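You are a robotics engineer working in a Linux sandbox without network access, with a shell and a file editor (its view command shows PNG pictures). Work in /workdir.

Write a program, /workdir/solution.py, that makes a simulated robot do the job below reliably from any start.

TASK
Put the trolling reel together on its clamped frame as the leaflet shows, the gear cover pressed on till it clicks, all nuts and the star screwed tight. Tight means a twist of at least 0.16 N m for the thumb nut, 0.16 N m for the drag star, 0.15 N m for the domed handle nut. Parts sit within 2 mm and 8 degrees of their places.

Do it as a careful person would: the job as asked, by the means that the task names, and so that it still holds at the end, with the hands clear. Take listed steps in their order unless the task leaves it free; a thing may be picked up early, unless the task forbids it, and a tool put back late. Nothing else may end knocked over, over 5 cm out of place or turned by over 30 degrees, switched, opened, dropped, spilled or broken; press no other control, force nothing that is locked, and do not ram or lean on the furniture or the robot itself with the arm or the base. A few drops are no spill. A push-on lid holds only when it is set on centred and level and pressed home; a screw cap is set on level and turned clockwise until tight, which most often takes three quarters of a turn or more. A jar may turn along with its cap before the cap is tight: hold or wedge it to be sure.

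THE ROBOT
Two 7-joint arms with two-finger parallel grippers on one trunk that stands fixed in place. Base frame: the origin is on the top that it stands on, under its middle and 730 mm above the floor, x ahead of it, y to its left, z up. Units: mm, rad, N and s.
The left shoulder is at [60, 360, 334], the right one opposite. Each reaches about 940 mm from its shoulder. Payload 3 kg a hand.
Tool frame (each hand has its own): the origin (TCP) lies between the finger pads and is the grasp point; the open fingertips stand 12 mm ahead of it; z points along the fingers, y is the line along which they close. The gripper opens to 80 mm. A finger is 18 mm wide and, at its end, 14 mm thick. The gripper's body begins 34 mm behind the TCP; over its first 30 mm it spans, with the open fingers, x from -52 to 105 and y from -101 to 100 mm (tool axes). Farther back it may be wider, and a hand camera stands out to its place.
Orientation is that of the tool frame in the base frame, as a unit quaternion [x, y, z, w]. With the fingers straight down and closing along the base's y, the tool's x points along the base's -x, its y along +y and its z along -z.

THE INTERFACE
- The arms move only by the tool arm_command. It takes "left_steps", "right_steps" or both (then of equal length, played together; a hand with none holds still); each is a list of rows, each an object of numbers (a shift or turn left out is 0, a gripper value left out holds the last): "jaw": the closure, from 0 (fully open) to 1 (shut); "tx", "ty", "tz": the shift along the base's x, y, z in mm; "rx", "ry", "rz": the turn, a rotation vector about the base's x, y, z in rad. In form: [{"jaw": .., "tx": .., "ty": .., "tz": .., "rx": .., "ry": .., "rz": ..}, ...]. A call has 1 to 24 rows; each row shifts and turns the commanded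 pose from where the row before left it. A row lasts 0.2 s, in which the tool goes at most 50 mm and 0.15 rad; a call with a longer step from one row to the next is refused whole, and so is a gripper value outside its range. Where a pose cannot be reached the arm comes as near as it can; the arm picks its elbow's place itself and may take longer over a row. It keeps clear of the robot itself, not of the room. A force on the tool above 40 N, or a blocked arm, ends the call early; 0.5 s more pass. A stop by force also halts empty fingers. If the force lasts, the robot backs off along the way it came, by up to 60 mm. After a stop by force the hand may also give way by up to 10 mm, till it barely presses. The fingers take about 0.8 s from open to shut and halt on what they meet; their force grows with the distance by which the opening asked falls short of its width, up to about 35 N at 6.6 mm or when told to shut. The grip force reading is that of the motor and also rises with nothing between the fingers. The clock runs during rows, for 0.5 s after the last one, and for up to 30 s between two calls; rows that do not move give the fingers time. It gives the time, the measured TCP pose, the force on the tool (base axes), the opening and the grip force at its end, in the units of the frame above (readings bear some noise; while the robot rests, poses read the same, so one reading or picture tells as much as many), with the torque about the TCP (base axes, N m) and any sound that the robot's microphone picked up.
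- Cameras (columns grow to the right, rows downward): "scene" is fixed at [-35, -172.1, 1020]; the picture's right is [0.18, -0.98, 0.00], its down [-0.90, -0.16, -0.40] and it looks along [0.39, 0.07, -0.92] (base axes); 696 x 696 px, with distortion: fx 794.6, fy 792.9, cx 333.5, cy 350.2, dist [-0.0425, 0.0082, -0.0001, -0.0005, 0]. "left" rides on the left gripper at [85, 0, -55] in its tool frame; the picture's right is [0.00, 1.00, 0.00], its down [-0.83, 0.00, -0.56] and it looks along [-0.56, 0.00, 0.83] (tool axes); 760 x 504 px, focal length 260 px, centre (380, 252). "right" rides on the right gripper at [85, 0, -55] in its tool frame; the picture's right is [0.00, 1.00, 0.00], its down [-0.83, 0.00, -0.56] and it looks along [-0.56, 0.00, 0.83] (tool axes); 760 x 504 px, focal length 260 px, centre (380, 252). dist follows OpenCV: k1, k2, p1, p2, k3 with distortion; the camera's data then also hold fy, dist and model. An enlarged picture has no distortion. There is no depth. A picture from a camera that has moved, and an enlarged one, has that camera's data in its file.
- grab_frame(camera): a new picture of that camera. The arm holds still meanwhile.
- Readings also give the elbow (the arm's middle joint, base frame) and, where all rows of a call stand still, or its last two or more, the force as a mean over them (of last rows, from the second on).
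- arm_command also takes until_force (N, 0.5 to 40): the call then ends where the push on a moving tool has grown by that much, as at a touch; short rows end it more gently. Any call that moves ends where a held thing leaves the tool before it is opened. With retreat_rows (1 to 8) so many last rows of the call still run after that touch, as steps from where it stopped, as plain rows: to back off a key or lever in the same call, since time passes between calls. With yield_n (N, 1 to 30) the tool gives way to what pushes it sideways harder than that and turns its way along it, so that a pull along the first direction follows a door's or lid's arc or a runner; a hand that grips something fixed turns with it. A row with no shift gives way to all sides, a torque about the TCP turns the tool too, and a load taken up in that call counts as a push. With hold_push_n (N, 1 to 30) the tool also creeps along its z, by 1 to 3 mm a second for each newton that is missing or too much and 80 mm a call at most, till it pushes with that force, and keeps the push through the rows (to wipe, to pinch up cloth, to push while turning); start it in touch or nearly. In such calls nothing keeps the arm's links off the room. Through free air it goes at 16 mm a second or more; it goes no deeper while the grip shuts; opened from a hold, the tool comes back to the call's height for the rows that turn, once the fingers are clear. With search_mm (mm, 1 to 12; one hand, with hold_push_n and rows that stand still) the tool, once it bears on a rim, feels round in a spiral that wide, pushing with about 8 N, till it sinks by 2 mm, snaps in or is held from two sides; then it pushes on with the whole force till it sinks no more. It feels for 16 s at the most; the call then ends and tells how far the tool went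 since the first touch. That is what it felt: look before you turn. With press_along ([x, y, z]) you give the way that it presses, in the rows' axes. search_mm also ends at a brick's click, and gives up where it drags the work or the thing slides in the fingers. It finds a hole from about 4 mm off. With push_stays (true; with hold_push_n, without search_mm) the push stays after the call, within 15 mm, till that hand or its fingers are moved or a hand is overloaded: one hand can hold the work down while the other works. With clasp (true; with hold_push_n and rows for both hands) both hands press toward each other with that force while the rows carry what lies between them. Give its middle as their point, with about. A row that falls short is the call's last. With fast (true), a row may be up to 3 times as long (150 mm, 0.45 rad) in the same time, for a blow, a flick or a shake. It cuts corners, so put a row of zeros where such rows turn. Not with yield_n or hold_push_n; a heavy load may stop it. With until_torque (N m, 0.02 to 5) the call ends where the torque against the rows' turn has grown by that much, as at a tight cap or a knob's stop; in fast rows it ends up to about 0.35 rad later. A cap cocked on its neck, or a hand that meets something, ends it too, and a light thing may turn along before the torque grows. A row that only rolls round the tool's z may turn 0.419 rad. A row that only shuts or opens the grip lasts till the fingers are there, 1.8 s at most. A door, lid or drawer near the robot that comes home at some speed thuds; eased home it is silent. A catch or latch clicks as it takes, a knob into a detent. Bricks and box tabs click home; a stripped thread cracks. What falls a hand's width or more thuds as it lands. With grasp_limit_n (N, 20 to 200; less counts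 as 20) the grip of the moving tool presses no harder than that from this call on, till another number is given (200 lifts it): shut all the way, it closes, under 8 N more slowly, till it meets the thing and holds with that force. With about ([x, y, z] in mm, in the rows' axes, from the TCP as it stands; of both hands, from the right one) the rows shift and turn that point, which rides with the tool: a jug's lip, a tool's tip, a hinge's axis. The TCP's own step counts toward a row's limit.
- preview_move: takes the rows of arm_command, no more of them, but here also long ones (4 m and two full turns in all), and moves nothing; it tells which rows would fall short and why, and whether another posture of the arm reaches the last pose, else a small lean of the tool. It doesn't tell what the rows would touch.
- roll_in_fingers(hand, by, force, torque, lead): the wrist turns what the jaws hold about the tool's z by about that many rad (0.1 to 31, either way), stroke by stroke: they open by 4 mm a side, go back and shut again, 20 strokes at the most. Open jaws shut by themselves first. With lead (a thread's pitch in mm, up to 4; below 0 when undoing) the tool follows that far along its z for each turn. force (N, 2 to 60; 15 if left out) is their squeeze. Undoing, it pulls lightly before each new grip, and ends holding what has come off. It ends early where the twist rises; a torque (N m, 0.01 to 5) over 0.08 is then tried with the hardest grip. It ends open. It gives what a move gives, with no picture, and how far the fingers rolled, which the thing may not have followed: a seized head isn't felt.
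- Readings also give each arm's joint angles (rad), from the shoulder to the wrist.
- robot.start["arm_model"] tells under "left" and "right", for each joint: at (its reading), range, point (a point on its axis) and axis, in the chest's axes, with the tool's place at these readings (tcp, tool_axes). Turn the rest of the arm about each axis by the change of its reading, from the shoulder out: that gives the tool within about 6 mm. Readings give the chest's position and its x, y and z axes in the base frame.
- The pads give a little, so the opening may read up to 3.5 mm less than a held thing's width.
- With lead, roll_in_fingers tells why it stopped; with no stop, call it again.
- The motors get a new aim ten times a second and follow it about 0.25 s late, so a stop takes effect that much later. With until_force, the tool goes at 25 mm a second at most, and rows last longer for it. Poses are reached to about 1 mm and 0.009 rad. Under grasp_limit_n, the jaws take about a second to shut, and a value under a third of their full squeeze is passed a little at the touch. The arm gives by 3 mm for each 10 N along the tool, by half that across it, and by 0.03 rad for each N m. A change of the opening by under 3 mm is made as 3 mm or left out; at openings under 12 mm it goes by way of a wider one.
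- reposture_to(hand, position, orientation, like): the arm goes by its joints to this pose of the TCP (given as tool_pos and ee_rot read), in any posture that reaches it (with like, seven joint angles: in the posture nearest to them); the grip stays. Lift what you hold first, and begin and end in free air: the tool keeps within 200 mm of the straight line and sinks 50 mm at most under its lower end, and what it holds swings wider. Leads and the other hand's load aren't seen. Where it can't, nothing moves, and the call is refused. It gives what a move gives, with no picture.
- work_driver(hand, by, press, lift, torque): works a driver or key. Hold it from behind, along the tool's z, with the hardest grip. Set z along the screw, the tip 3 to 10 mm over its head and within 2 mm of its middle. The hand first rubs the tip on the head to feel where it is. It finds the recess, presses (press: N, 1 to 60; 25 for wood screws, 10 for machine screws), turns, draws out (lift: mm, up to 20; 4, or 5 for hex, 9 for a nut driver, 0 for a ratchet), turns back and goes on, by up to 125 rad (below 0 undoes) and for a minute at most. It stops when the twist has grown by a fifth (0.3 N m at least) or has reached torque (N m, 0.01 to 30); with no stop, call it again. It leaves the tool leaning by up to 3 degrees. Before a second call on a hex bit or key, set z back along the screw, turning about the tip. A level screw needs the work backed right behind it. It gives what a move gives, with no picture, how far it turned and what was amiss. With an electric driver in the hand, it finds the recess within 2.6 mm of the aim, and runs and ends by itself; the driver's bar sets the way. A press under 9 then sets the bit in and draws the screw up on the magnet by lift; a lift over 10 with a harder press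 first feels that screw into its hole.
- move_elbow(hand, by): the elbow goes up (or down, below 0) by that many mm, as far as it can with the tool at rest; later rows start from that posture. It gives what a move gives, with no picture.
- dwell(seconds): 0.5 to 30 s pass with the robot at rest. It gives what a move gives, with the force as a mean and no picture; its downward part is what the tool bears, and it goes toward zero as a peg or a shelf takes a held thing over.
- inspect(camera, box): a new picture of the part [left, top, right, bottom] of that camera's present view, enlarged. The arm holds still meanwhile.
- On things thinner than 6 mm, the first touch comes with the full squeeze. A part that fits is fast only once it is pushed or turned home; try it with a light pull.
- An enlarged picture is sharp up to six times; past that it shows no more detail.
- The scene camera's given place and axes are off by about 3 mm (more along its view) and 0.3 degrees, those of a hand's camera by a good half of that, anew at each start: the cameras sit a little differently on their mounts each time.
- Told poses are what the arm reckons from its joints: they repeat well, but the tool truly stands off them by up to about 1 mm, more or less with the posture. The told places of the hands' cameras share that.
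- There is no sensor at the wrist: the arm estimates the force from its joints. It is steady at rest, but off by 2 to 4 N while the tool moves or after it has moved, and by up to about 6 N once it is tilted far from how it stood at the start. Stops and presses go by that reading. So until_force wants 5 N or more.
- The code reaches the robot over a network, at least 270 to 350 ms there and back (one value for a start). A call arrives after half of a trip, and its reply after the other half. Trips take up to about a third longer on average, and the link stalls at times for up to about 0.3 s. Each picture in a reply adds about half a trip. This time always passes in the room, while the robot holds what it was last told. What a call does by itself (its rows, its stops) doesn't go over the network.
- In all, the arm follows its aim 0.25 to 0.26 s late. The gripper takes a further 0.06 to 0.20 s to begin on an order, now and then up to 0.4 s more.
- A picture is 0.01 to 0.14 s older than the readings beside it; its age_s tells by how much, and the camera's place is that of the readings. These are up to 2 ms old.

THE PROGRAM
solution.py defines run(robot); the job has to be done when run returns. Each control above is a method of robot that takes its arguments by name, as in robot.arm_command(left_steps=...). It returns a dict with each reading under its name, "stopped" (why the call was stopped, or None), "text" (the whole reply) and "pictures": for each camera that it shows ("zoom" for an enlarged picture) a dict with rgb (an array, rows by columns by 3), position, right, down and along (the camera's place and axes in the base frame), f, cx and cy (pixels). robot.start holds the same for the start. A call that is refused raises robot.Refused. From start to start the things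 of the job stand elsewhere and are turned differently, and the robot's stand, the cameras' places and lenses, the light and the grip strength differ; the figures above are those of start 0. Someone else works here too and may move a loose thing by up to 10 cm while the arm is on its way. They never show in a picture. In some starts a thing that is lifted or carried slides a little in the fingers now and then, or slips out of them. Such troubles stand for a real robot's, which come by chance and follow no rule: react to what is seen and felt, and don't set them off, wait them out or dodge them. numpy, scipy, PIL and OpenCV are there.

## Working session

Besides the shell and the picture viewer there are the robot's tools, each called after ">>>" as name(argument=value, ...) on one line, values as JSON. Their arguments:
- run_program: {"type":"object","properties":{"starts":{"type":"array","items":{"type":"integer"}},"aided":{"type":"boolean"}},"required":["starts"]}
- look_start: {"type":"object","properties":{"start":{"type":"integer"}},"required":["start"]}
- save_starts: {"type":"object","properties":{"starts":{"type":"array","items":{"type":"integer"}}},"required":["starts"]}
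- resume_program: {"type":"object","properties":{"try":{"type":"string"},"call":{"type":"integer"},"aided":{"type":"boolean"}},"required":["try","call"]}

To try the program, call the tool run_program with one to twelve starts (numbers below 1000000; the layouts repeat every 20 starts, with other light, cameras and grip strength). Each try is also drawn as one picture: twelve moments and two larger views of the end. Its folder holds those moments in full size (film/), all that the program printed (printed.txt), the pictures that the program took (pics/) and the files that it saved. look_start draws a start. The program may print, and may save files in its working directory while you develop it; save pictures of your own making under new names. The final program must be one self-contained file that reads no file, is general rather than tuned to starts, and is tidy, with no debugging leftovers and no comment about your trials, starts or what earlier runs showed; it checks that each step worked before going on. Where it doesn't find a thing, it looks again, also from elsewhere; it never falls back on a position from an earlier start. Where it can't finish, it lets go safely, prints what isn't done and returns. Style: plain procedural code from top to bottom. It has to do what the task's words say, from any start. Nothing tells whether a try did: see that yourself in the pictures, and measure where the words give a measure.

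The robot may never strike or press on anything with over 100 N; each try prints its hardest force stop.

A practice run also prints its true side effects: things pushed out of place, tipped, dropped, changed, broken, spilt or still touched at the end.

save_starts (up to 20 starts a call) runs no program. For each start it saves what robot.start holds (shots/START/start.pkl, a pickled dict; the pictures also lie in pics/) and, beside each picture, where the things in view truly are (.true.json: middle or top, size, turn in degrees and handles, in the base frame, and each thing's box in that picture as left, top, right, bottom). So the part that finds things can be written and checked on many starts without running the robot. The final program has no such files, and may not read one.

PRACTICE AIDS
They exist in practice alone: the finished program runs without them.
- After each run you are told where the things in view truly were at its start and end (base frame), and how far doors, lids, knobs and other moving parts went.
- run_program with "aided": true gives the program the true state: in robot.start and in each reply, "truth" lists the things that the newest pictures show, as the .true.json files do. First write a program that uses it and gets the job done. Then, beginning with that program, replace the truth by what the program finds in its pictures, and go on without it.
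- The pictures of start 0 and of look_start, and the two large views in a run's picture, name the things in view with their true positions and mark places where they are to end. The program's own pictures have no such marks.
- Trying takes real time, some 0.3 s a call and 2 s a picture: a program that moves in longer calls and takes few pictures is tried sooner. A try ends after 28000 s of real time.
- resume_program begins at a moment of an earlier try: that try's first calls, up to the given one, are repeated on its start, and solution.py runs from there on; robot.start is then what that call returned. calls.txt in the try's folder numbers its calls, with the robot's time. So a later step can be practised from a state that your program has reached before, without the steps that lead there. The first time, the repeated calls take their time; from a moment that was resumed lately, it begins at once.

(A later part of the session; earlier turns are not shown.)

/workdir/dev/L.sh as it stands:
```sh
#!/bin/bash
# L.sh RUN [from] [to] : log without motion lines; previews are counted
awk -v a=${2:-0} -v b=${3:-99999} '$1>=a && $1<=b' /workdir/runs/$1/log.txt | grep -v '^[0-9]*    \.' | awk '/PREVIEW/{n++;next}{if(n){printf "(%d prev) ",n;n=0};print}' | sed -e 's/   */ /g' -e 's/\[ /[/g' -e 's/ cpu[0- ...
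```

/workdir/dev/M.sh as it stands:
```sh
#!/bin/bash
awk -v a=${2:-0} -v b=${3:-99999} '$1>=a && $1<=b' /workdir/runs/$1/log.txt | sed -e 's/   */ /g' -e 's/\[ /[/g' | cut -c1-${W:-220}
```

```bash
cd /workdir; W=220 dev/L.sh 038_start203 | sed -n 1,140p | cut -c1-260 | tail -110
```

```text
464 plan_for pillar left yaw30 pitch0 open26 cost3.0 spotNone
484 take pillar hover0.89 all0.85 d[0.1 0. 0.1] w10.8/12.0
490 has_slid pillar False d[0.3 0.5 0.5] r[0.3 0.1 -0.1] tight0.90 loose0.90 d[0.3 0.4 0.5] r[0.5 0.2 -0.5] o9
514 seen_on_reel pillar off[-0. 0.1 -0. ] [349.3 -274.1 30. ] y-49.7 t0.2 s0.91 next0.63 o10
514 do_step DONE pillar real981
514 == STEP 3 spool call 244
514 plan_for spool right yaw285 pitch0 open24 cost6.3 spotNone
543 examine spool [427.3 -556.9 8.5] y1.5 t0.2 up1.0 [0.82] o11
543 plan_for spool right yaw270 pitch0 open24 cost5.2 spotNone
560 best spool [427.1 -557.5 8.2] y1.4 t0.5 0.87 o12
560 SETBACK do_step do_step/bring/<genexpr>/fetch/take/take/check_hold : the spool is not in the hand as it should be
565 recover lost[('spool', array([426.3, -557.1, 87.9]))]
582 hunt spool at[426.3 -557.1 87.9] False TRUTH
624 survey domed(130,-483)0.86 cover(223,-195)0.65 sleeve(205,-551)0.80 head(448,-382)0.51 black(352,-98)0.60 handle(226,-483)0.46 steel(280,-32)0.57 star(332,-459)0.48 thumb(513,-13)0.55 thumb(444,30)0.55 thumb(131,-71)
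624 TRUTH
661 hunt spool at[340.9 -223.9 -0. ] True [313.8 -241.1 146.7]up0.9 0.49 TRUTH
661 plan_for spool left yaw0 pitch-20 open24 cost5.8 spotNone
700 best spool [327.6 -230.7 110.6] y-148.5 t22.7 [0.29] o13
700 SETBACK do_step do_step/bring/<genexpr>/fetch/examine : the spool is not where it was seen
714 recover lost[]
(200 prev) 731 SETBACK do_step do_step/bring/catch_up/survey/look/travel_to_best : the hand found no place to go to
860 recover lost[]
908 survey thumb(513,-13)0.67 handle(226,-483)0.46 black(351,-98)0.57 head(448,-381)0.43 thumb(443,30)0.59 star(332,-458)0.49 domed(130,-482)0.54 sleeve(206,-550)0.56 steel(280,-31)0.52 cover(223,-195)0.43 thumb(130,-73)
908 TRUTH
937 hunt spool at[340.9 -223.9 -0. ] True [353.8 -251.1 146. ]up0.9 0.40 TRUTH
937 plan_for spool right yaw180 pitch20 open24 cost5.7 spotNone
964 best spool [344.8 -236. 102.7] y-73.9 t23.5 [0.23] o14
964 SETBACK do_step do_step/bring/<genexpr>/fetch/examine : the spool is not where it was seen
980 recover lost[]
1020 survey handle(226,-483)0.78 cover(223,-195)0.70 sleeve(205,-550)0.87 domed(130,-482)0.82 star(331,-459)0.70 head(448,-382)0.55 thumb(130,-73)0.55 thumb(513,-12)0.53 thumb(444,29)0.50 black(352,-99)0.47 steel(280,-32
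1020 TRUTH
1020 plan_for spool right yaw180 pitch52 open24 cost6.5 spotNone
1048 best spool [474.2 -413.7 113.4] y1.8 t17.4 [0.18] o15
1048 SETBACK do_step do_step/bring/<genexpr>/fetch/examine : the spool is not where it was seen
1063 recover lost[]
1100 survey handle(226,-483)0.60 thumb(513,-12)0.72 head(448,-381)0.50 star(331,-459)0.59 sleeve(206,-550)0.67 domed(130,-481)0.64 thumb(444,30)0.64 cover(223,-195)0.43 black(351,-100)0.47 steel(280,-32)0.48 main(331,-54
1100 TRUTH
1128 hunt spool at[340.9 -223.9 -0. ] True [317.6 -214.7 147.2]up0.9 0.41 TRUTH
1152 hunt spool at[569.5 -432.3 87.9] False [317.6 -214.7 147.2]up0.9 0.41 TRUTH
1172 hunt spool at[389.8 -370.7 87.9] False [317.6 -214.7 147.2]up0.9 0.41 TRUTH
1196 hunt spool at[246.6 -495.5 87.9] False [317.6 -214.7 147.2]up0.9 0.41 TRUTH
1226 hunt spool at[283.1 -682. 87.9] False [317.6 -214.7 147.2]up0.9 0.41 TRUTH
1242 hunt spool at[462.8 -743.6 87.9] False [317.6 -214.7 147.2]up0.9 0.41 TRUTH
1264 hunt spool at[606. -618.8 87.9] False [317.6 -214.7 147.2]up0.9 0.41 TRUTH
1264 plan_for spool right yaw0 pitch-38 open24 cost7.6 spotNone
1289 best spool [333.1 -231.1 92.4] y102.0 t22.6 [0.26] o16
1289 SETBACK do_step do_step/bring/<genexpr>/fetch/examine : the spool is not where it was seen
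1306 recover lost[]
1352 survey sleeve(205,-551)0.82 star(331,-458)0.61 black(351,-99)0.61 handle(226,-482)0.46 thumb(443,30)0.56 steel(280,-32)0.52 domed(131,-481)0.52 thumb(513,-12)0.52 head(447,-381)0.35 main(331,-545)0.42 cover(224,-196
1352 TRUTH
1352 plan_for spool right yaw0 pitch-52 open24 cost6.9 spotNone
1381 best spool [557.9 -409.3 52.7] y-178.7 t55.4 [0.19] o17
1381 SETBACK do_step do_step/bring/<genexpr>/fetch/examine : the spool is not where it was seen
1399 recover lost[]
1446 survey head(447,-382)0.59 cover(223,-195)0.60 handle(226,-483)0.52 sleeve(205,-551)0.66 star(331,-459)0.52 thumb(445,29)0.60 domed(130,-482)0.57 steel(280,-33)0.53 black(351,-99)0.49 thumb(130,-72)0.52 thumb(514,-13
1446 TRUTH
1480 hunt spool at[340.9 -223.9 -0. ] True [307.6 -227.5 141.4]up1.0 0.32 TRUTH
1480 plan_for spool left yaw180 pitch0 open24 cost6.6 spotNone
1524 best spool [314.1 -251.7 88.4] y73.4 t28.0 [0.27] o18
1524 SETBACK do_step do_step/bring/<genexpr>/fetch/examine : the spool is not where it was seen
1545 recover lost[]
(80 prev) 1646 survey head(448,-381)0.55 star(332,-459)0.60 thumb(445,30)0.69 steel(280,-32)0.64 domed(130,-481)0.64 handle(226,-483)0.45 black(352,-99)0.54 cover(224,-196)0.47 thumb(514,-13)0.57 thumb(131,-72)0.56 sleev
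1646 TRUTH
1696 hunt spool at[266.9 -660.5 87.9] False TRUTH
1718 hunt spool at[436.1 -746.9 87.9] False TRUTH
1736 hunt spool at[595.5 -643.5 87.9] False TRUTH
1754 hunt spool at[585.7 -453.8 87.9] True [490.2 -397.1 67.5]up-1.0 0.47 TRUTH
1784 hunt spool at[416.5 -367.4 87.9] True [490.2 -397.1 67.5]up-1.0 0.47 TRUTH
1814 hunt spool at[257.1 -470.8 87.9] False [490.2 -397.1 67.5]up-1.0 0.47 TRUTH
1814 plan_for spool NONE
1848 best spool [464.5 -387.3 21.7] y-0.5 t2.4 [0.31] o19
1848 SETBACK do_step do_step/bring/<genexpr>/fetch/examine : the spool is not where it was seen
1868 recover lost[]
1911 survey handle(226,-483)0.61 thumb(513,-13)0.69 domed(129,-483)0.63 sleeve(205,-551)0.63 head(447,-382)0.44 cover(223,-195)0.46 star(331,-459)0.46 black(351,-99)0.50 thumb(130,-73)0.51 thumb(443,29)0.49 main(330,-546
1911 TRUTH
1945 hunt spool at[340.9 -223.9 -0. ] True [316.3 -247.8 116.8]up-1.0 0.28 TRUTH
1945 plan_for spool NONE
1983 best spool [353.4 -228.2 50. ] y8.7 t21.4 [0.29] o20
1983 SETBACK do_step do_step/bring/<genexpr>/fetch/examine : the spool is not where it was seen
2000 recover lost[]
2039 survey head(447,-381)0.57 handle(226,-484)0.56 domed(130,-482)0.70 star(331,-459)0.60 sleeve(205,-551)0.62 cover(223,-195)0.47 thumb(445,29)0.56 thumb(513,-12)0.52 black(352,-99)0.45 steel(280,-32)0.45 main(331,-546
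2039 TRUTH
2039 plan_for spool NONE
2078 best spool [526.1 -400.9 122.1] y-146.6 t50.4 [0.22] o21
2078 SETBACK do_step do_step/bring/<genexpr>/fetch/examine : the spool is not where it was seen
2092 recover lost[]
2131 survey head(448,-381)0.53 star(332,-458)0.59 steel(280,-33)0.63 handle(227,-483)0.47 sleeve(206,-550)0.56 thumb(513,-13)0.55 domed(130,-482)0.53 thumb(444,29)0.50 cover(223,-194)0.40 black(351,-99)0.46 pinion(153,-2
2131 TRUTH
2157 hunt spool at[340.9 -223.9 -0. ] True [324.9 -227.9 144.7]up0.9 0.36 TRUTH
2180 hunt spool at[598.7 -477.3 87.9] False [324.9 -227.9 144.7]up0.9 0.36 TRUTH
2202 hunt spool at[443.4 -367.9 87.9] True [324.9 -227.9 144.7]up0.9 0.36 TRUTH
2226 hunt spool at[271. -447.7 87.9] False [324.9 -227.9 144.7]up0.9 0.36 TRUTH
2255 hunt spool at[253.9 -637. 87.9] False [324.9 -227.9 144.7]up0.9 0.36 TRUTH
2272 hunt spool at[409.2 -746.4 87.9] False [324.9 -227.9 144.7]up0.9 0.36 TRUTH
2288 hunt spool at[581.6 -666.5 87.9] False [324.9 -227.9 144.7]up0.9 0.36 TRUTH
2288 plan_for spool right yaw195 pitch30 open24 cost8.2 spotNone
2305 best spool [313.6 -224.8 86.4] y-57.1 t19.3 [0.27] o22
2305 SETBACK do_step do_step/bring/<genexpr>/fetch/examine : the spool is not where it was seen
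2318 recover lost[]
2357 survey spool(453,-388)0.76 domed(130,-483)0.83 handle(226,-482)0.49 cover(224,-195)0.49 thumb(444,29)0.55 thumb(513,-13)0.53 thumb(130,-73)0.52 sleeve(205,-549)0.53 black(351,-99)0.47 steel(280,-32)0.48 pinion(152,-
2357 TRUTH
2357 plan_for spool NONE
2391 best spool [462. -363.2 9.6] y-4.8 t6.9 [0.3] o23
2391 SETBACK do_step do_step/bring/<genexpr>/fetch/examine : the spool is not where it was seen
2405 recover lost[]
2441 survey star(332,-459)0.67 handle(227,-484)0.56 head(447,-381)0.53 thumb(513,-12)0.72 cover(223,-195)0.55 thumb(445,29)0.63 sleeve(206,-550)0.58 steel(280,-32)0.52 main(330,-546)0.48 black(352,-99)0.49 domed(130,-481
2441 TRUTH
2470 hunt spool at[340.9 -223.9 -0. ] True [319.3 -231.6 129.7]up-0.0 0.40 TRUTH
2470 plan_for spool left yaw15 pitch-52 open24 cost18.9 spotNone
2507 best spool [310.7 -225.1 82.4] y127.5 t17.1 [0.28] o24
```

```bash
cd /workdir; cat dev/src/f_look.py
```

```text
# ---------------------------------------------------------------------------------------------------- looking

ON_TABLE = (1e-3, 1e-5, 1e-5)  # the spread of height and lean for what stands flat on the table
SMALL = ("thumb nut", "pinion", "sleeve", "domed nut")  # these may be mistaken for each other from afar


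def picture(point, radius):
    """An enlarged picture of the point's surroundings from the working hand."""
    lens = job.robot.start["pictures"][job.hand]
    size, local = np.array(lens["rgb"].shape[1::-1]), placed(inverse(tool() @ CAMERA), point)
    half = np.clip(lens["f"] * radius * norm(local) / local[2] ** 2 / size[1], 1 / 12, 1 / 2) * size
    middle = (lens["f"] * local[:2] / local[2] + [lens["cx"], lens["cy"]]).clip(half, size - half)
    reply = call("inspect", camera=job.hand, box=np.r_[middle - half, middle + half].astype(int).tolist())
    view = view_of(reply["pictures"]["zoom"], job.hand)
    fingers = [prism(low[2], high[2], oblong(low[0], high[0], low[1], high[1])) for low, high in finger_boxes(reading("grip_width"))]
    view.blockers = [(solid(*fingers), tool())]
    return view


def look(point, radius, distance, slant=0.0, unlike=()):
    """Takes the hand's camera to a clear place, about that far from the point and at that slant, and takes a picture.

    Unlike lists views whose lines of sight are to be avoided.
    """
    poses, costs = [], []
    for yaw, pitch, ray, farther in product(YAWS[::2], (0, 15, 30, 45, -15), (5, 20, 35), (1, 1.4)):
        pose = downward(yaw * DEG, pitch * DEG)
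        way = pose[:3, :3] @ [np.sin(ray * DEG), 0, -np.cos(ray * DEG)]
        poses.append(shift(*(point + farther * distance * way - pose[:3, :3] @ CAMERA[:3, 3])) @ pose)
        cut_off = max(np.arctan(radius / distance / farther) - (ray + 10) * DEG, 0)
        costs.append(abs(np.arccos(way[2].clip(0, 1)) - slant) * 6 + abs(pitch) / 45 + ray / 70 + 4 * (farther - 1) + 6 * cut_off)
    poses = np.array(poses)
    eyes = (poses @ CAMERA)[:, :3, 3]
    costs += 5 * ~in_sight(point, eyes, job.maps[2])
    for view in unlike:
        costs += 15 * (0.55 - norm(unit(eyes - point) - unit(eye_of(view)[:3, 3] - point))).clip(0)
    travel_to_best(poses, costs, 80)
    return picture(point, radius)


def two_looks(point, radius, slant, unlike=()):
    first = look(point, radius, 110 + 0.75 * radius, slant, unlike)
    return [first, look(point, radius, 110 + 0.75 * radius, 40 * DEG, [first, *unlike])]


def find_frame():
    """Finds the frame roughly by its square base, from high above."""
    job.fixed = robot_map()
    job.unseen = LEAFLET_TOP + 15
    update_maps()
    for hand in HANDS[::-1]:
        job.hand = hand
        park()
    for hand, places in (("right", (-400, -100)), ("left", (400, 100)), ("right", (-550, -250, 50))):
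        use(hand)
        views = [look(np.array([340.0, y, 0]), 300, 500 - 40 * (len(job.failures) % 3)) for y in places]
        job.ground = job.heights = np.zeros(MAP_SHAPE, np.float32)
        found = candidates(["stand"], views, np.array([100, min(places) - 250]), np.array([600, max(places) + 250]), count=5)
        poses = [shift(*part.pose[:2, 3]) @ turn(z=wrapped(yaw_of(part.pose), np.pi / 2)) for part in found]
        poses = [fit(SHAPES["stand"], pose, views, [8, 8, *ON_TABLE, 0.1], (10, 5, 2.5)) for pose in poses]
        scores = [agreement(SHAPES["stand"], pose, views, 1.3) for pose in poses]
        if max(scores, default=0) > 0.5:
            return poses[np.argmax(scores)]
    raise Setback("the frame was not found")


def calibrate():
    """Looks at the frame from all sides, to learn how the working hand's camera sits. Gives the frame's pose and the views."""
    side, foot, views = 1 if job.hand == "right" else -1, shoulder(job.hand) * [1, 1, 0], []
    away = job.frame[:3, 3] - foot
    for height, yaw in ((240, 0), (240, 150), (140, 150), (140, 60), (140, -30)):
        choices = grid(np.arange(-140, 141, 20), (0, 30, 60), (0, 20, -20, 40, -40))
        poses = [shift(*(foot + away + out * unit(away) + [ahead, 0, height]))
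                 @ downward(np.arctan2(away[1], away[0]) + side * (yaw + more) * DEG) for out, ahead, more in choices]
        travel_to_best(np.array(poses), np.abs(choices) @ [0.05, 0.05, 0.1], 80)
        views.append(picture(placed(job.frame, [0, 0, 60]), 75))
    fits = []
    for offset in sorted(grid(*[(0, 3, -3)] * 3), key=norm):
        job.mounts[job.hand] = shift(*offset)
        pose = fit(SHAPES["frame"], job.frame, views, [10, 10, *ON_TABLE, 0.05], (12, 6))
        for reaches in ((6, 4), (4, 3, 1.5), (1.5, 0.8, 0.6)):
            pose = fit(SHAPES["frame"], pose, views, [5, 5, *ON_TABLE, 0.05], reaches, mount=True)
        fits.append((agreement(SHAPES["frame"], pose, views, 0.5), pose, job.mounts[job.hand]))
        if fits[-1][0] > 0.82:
            break
    score, pose, job.mounts[job.hand] = max(fits, key=lambda tried: tried[0])
    if score < 0.55:
        raise Setback("the frame does not look as it should")
    return pose, views


def set_frame(pose):
    job.frame = pose
    job.ground, job.fixed = fixture_map([]), fixture_map(PEGS)
    update_maps()


def survey(views=()):
    """Looks over the whole workplace, each time from other places, and lists the loose parts anew."""
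    use(nearest_hand(job.frame[:3, 3]))
    job.surveys += 1
    aside = 40 * (job.surveys > 1) * np.array([np.cos(2.4 * job.surveys), np.sin(2.4 * job.surveys), 0])
    views = list(views)
    for row, x in enumerate((-230, -40, 150)):
        views += [look(placed(job.frame, [x, y, 0]) + aside, 170, 330) for y in (-250, 0, 250)[::(-1) ** row]]
    kinds = [kind for kind in GRIPS if sum(part.kind == kind for part in job.reel) < COUNTS.get(kind, 1)]
    job.parts, job.unseen, job.stale = [], 0, False
    update_maps()
    found = candidates(kinds, views, job.frame[:2, 3] - [330, 380], job.frame[:2, 3] + [290, 340], 0, 5, job.dropped)
    job.parts = chosen([part for part in doubted(found) if part.score > 0.1], job.reel)[len(job.reel):]
    update_maps()


def doubts(part):
    """How well a part of this kind fitted each time that it was looked for in vain at this place."""
    return [score for kind, place, score in job.mistakes if kind == part.kind and norm(middle_of(part) - place) < 15]


def doubted(found):
    for part in found:
        part.score *= np.prod(np.divide(doubts(part), 0.56) ** 2)
    return found


def wanted(kind):
    return sum(step.kind == kind and not step.part for step in job.steps)


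def hunt(kind, point):
    """Looks round the point for a part that may lie any way and on top of anything, and lists it. Tells whether it was there."""
    use(nearest_hand(job.frame[:3, 3]) if norm(point - shoulder(job.hand)) > 700 else job.hand)
    update_maps()
    point = np.r_[point[:2], job.heights[cells(point)]]
    views = [look(point, 110, 210)]
    for _ in range(2):
        views.append(look(point, 110, 210, 30 * DEG, views))
    highest = min(widened(job.heights, 60)[cells(point)], 160)
    found = [part for base in range(0, int(highest) + 5, 32) for part in candidates([kind], views, point[:2] - 100, point[:2] + 100, base, 3, [kind])]
    found = [part for part in doubted(found) if part.score > 0.25]
    if found:
        alike = [part for part in job.parts if part.kind == kind] + [max(found, key=lambda part: part.score)]
        job.parts = [part for part in job.parts if part.kind != kind] + sorted(alike, key=lambda part: -part.score)[:wanted(kind)]
        update_maps()
    return bool(found)


def examine(part):
    """Looks at a loose part from close by and corrects its pose. Gives the views."""
    views = two_looks(middle_of(part), SHAPES[part.kind].radius + 15, 0)
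    update_maps(without=part)
    found = pinned_down(part.kind, views, part, 20)
    rivals = (pinned_down(kind, views, part, 8) for kind in SMALL if part.kind in SMALL and kind != part.kind)
    if found.score < SURE and any(rival.score > found.score + 0.05 for rival in rivals):
        found.score /= 2
    if found.score < 0.5 - 0.04 * len(doubts(part)[:2]):
        job.mistakes.append((part.kind, middle_of(part), found.score))
        job.stale = True
        raise Setback(f"the {part.kind} is not where it was seen")
    part.pose = shift(z=min(sunk(body(found)), 2.5)) @ found.pose
    update_maps()
    return views


def seen_on_reel(step, views, rises):
    """The pose of the step's part that fits the views best, about one of the rises over its seat, and how well it fits."""
    others = [(SHAPES[part.kind], part.pose) for part in job.reel if part is not step.part]
    pose, yaws = step.part.pose, np.arange(0, 60, 12) * DEG if step.kind == "star" else [0]
    seeds = [pose] + [shift(z=step.seat[2, 3] + rise - pose[2, 3]) @ pose @ turn(z=yaw) for rise, yaw in product(rises, yaws)]
    fits = [refined(step.kind, seed, views, [0.5, 0.5, 1.5, 0.01, 0.01, 0.1], (2, 1, 0.6), others) for seed in seeds]
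    return max(fits, key=lambda pair: pair[1] * (1.15 if abs(pair[0][2, 3] - pose[2, 3]) < 1 else 1))
```

```bash
cd /workdir; W=260 dev/M.sh 038_start203 543 585 | cut -c1-300; ls runs/038_start203 | head -80; ls runs/038_start203/pics | wc -l
```

```text
543 . r arm [426.8 -548.9 131.6] y-90.1 t0.2 F [-0.3 -0.1 1.1] Tz0.01 w 80.0 q3 0.18 q7 1.09 
543 examine spool [427.3 -556.9 8.5] y1.5 t0.2 up1.0 [0.82] o11 cpu3.0
543 plan_for spool right yaw270 pitch0 open24 cost5.2 spotNone cpu2.6
551 . r arm [427.2 -549.2 131.7] y-90.1 t0.2 F [0.9 -0.1 1.4] Tz0.02 w 23.9 q3 0.18 q7 1.09 
552 . r arm [427.7 -557. 123.1] y-88.5 t0.4 F [0.6 -0.1 1.4] Tz0.11 w 23.9 q3 0.17 q7 1.08 
553 . r arm [427.6 -556.7 124.4] y-88.5 t0.3 F [0.5 0.9 1.5] Tz0.09 w 23.9 q3 0.17 q7 1.08 
556 . r arm until_for=7 [426.6 -556.6 88.1] y-88.5 t0.6 F [0.9 -0.6 0.3] Tz0.18 w 23.9 q3 0.15 q7 1.12 
558 . r arm [426.6 -556.6 88.2] y-88.5 t0.6 F [1. -1. 1.6] Tz0.22 w 9.7 q3 0.15 q7 1.12 
560 . r arm until_for=20 [426.2 -556.8 122.4] y-88.5 t0.6 F [1.4 0.3 1.9] Tz0.14 w 0.0 q3 0.16 q7 1.08 stopped in row 5 (right hand): the held thing left the tool; ~ is now the measured one
560 best spool [427.1 -557.5 8.2] y1.4 t0.5 0.87 o12
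560 SETBACK do_step do_step/bring/<genexpr>/fetch/take/take/check_hold : the spool is not in the hand as it should be
563 . r arm [426.1 -556.8 122.3] y-88.5 t0.6 F [1.4 0.5 1.9] Tz0.14 w 16.9 q3 0.16 q7 1.08 
565 . r arm [426.5 -556.8 144.6] y-88.5 t0.6 F [-1.2 0.4 0.9] Tz-0.03 w 16.9 q3 0.16 q7 1.06 
565 recover lost[('spool', array([426.3, -557.1, 87.9]))] cpu0.1
568 . r arm [425.7 -556.6 190.1] y-88.7 t0.8 F [0.9 1.9 0.4] Tz-0.01 w 80.0 q3 0.16 q7 1.03 
572 . r arm [498. -516.1 189.5] y30.1 t30.0 F [0.8 0.7 -1.1] Tz-0.01 w 80.0 q3 0.25 q7 -0.49 
574 . r arm [497.4 -515.9 124.4] y29.9 t30.0 F [1.8 1.4 0.1] Tz-0.01 w 80.0 q3 0.27 q7 -0.41 
576 . r arm [497.1 -515.7 145.7] y29.9 t29.9 F [-0.1 0.4 -0.7] Tz-0.09 w 80.0 q3 0.27 q7 -0.43 
578 . r arm [342.1 -556.8 193.7] y0.1 t0.2 F [-1.6 0.2 0. ] Tz0.01 w 80.0 q3 0.06 q7 -0.64 
582 . r arm [385.4 -485.1 194.5] y-60.2 t0.2 F [-0.8 0.3 1.5] Tz0.12 w 80.0 q3 0.41 q7 0.51 
582 hunt spool at[426.3 -557.1 87.9] False TRUTH cpu4.7
calls.txt
film
film.png
log.txt
o001_ex.jpg
o002_held.jpg
o003_seen.jpg
o004_ex.jpg
o005_held.jpg
o006_seen.jpg
o007_fail.jpg
o008_ex.jpg
o009_held.jpg
o010_seen.jpg
o011_ex.jpg
o012_fail.jpg
o013_fail.jpg
o014_fail.jpg
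o015_fail.jpg
o016_fail.jpg
o017_fail.jpg
o018_fail.jpg
o019_fail.jpg
o020_fail.jpg
o021_fail.jpg
o022_fail.jpg
o023_fail.jpg
o024_fail.jpg
o025_fail.jpg
o026_fail.jpg
o027_fail.jpg
o028_fail.jpg
o029_fail.jpg
pics
printed.txt
solution.py
state00_80.pkl
state01_122.pkl
state02_157.pkl
state03_244.pkl
752
```

View /workdir/runs/038_start203/film.png

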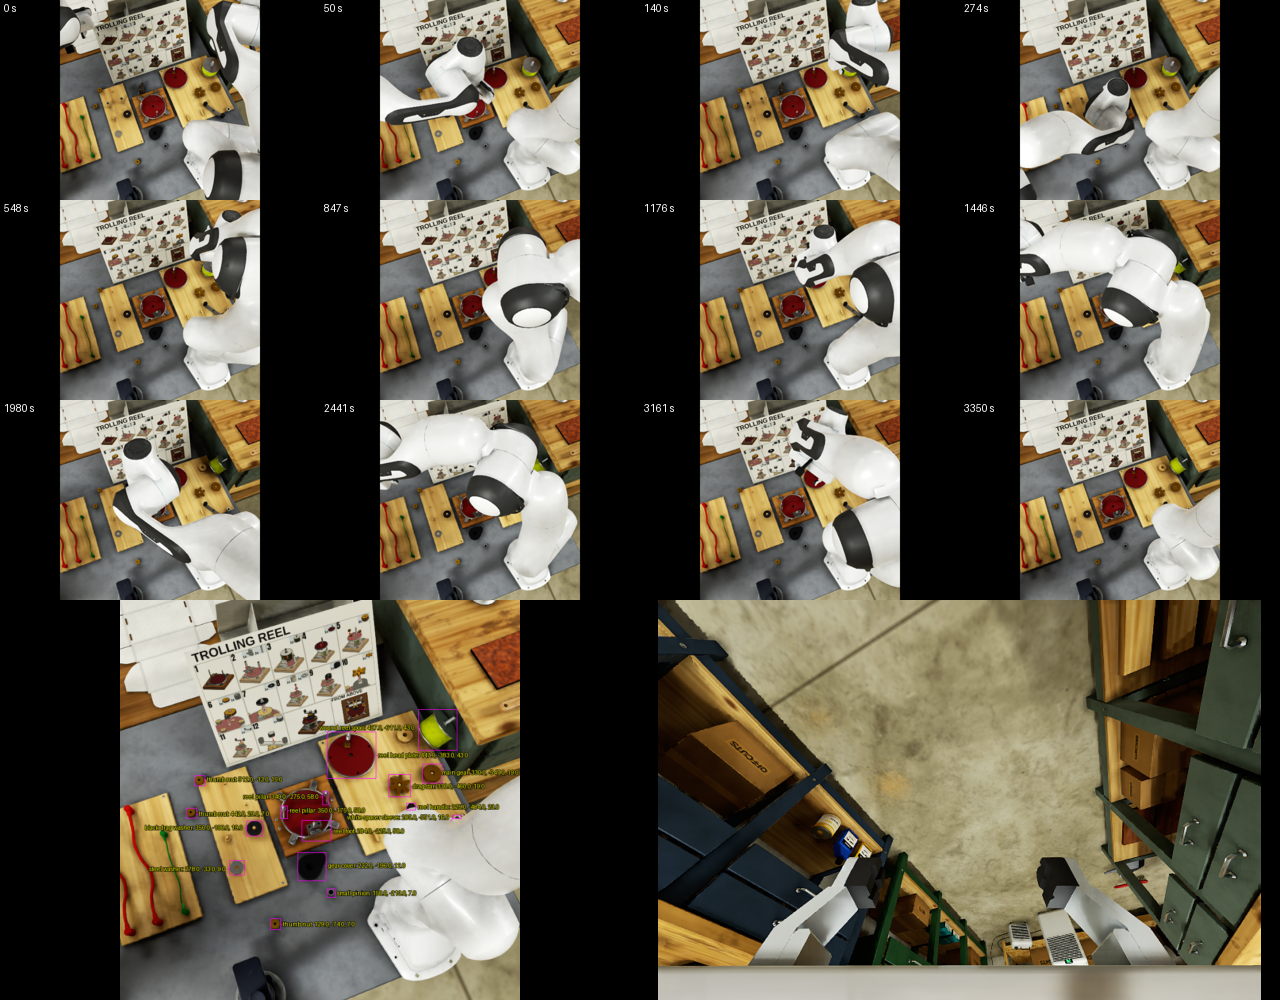

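```bash
cd /workdir; ls runs/038_start203/film; grep -n "inspect" runs/038_start203/calls.txt | sed -n 45,62p | cut -c1-200; ls runs/038_start203/pics | sed -n 90,124p | tr '\n' ' '
```

```text
00_0s.png
01_50s.png
02_140s.png
03_274s.png
04_548s.png
05_847s.png
06_1176s.png
07_1446s.png
08_1980s.png
09_2441s.png
10_3161s.png
11_3350s.png
214:214 460.6 s inspect
217:217 464.6 s inspect
223:223 476.5 s inspect
232:232 490.6 s inspect
241:241 510.1 s inspect
244:244 514.1 s inspect
251:251 538.0 s inspect
255:255 543.6 s inspect
261:261 552.0 s inspect
273:273 574.1 s inspect
277:277 578.7 s inspect
280:280 582.6 s inspect
283:283 588.5 s inspect
287:287 595.7 s inspect
290:290 600.1 s inspect
293:293 604.4 s inspect
296:296 609.0 s inspect
299:299 612.6 s inspect
1075_zoom.png 1080_zoom.json 1080_zoom.png 1083_zoom.json 1083_zoom.png 1087_zoom.json 1087_zoom.png 1090_zoom.json 1090_zoom.png 1093_zoom.json 1093_zoom.png 1098_zoom.json 1098_zoom.png 1102_zoom.json 1102_zoom.png 1106_zoom.json 1106_zoom.png 1109_zoom.json 1109_zoom.png 1112_zoom.json 1112_zoom.png 1115_zoom.json 1115_zoom.png 1118_zoom.json 1118_zoom.png 1121_zoom.json 1121_zoom.png 1124_zoom.json 1124_zoom.png 1127_zoom.json 1127_zoom.png 1131_zoom.json 1131_zoom.png 1134_zoom.json 1134_zoom.png 
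```

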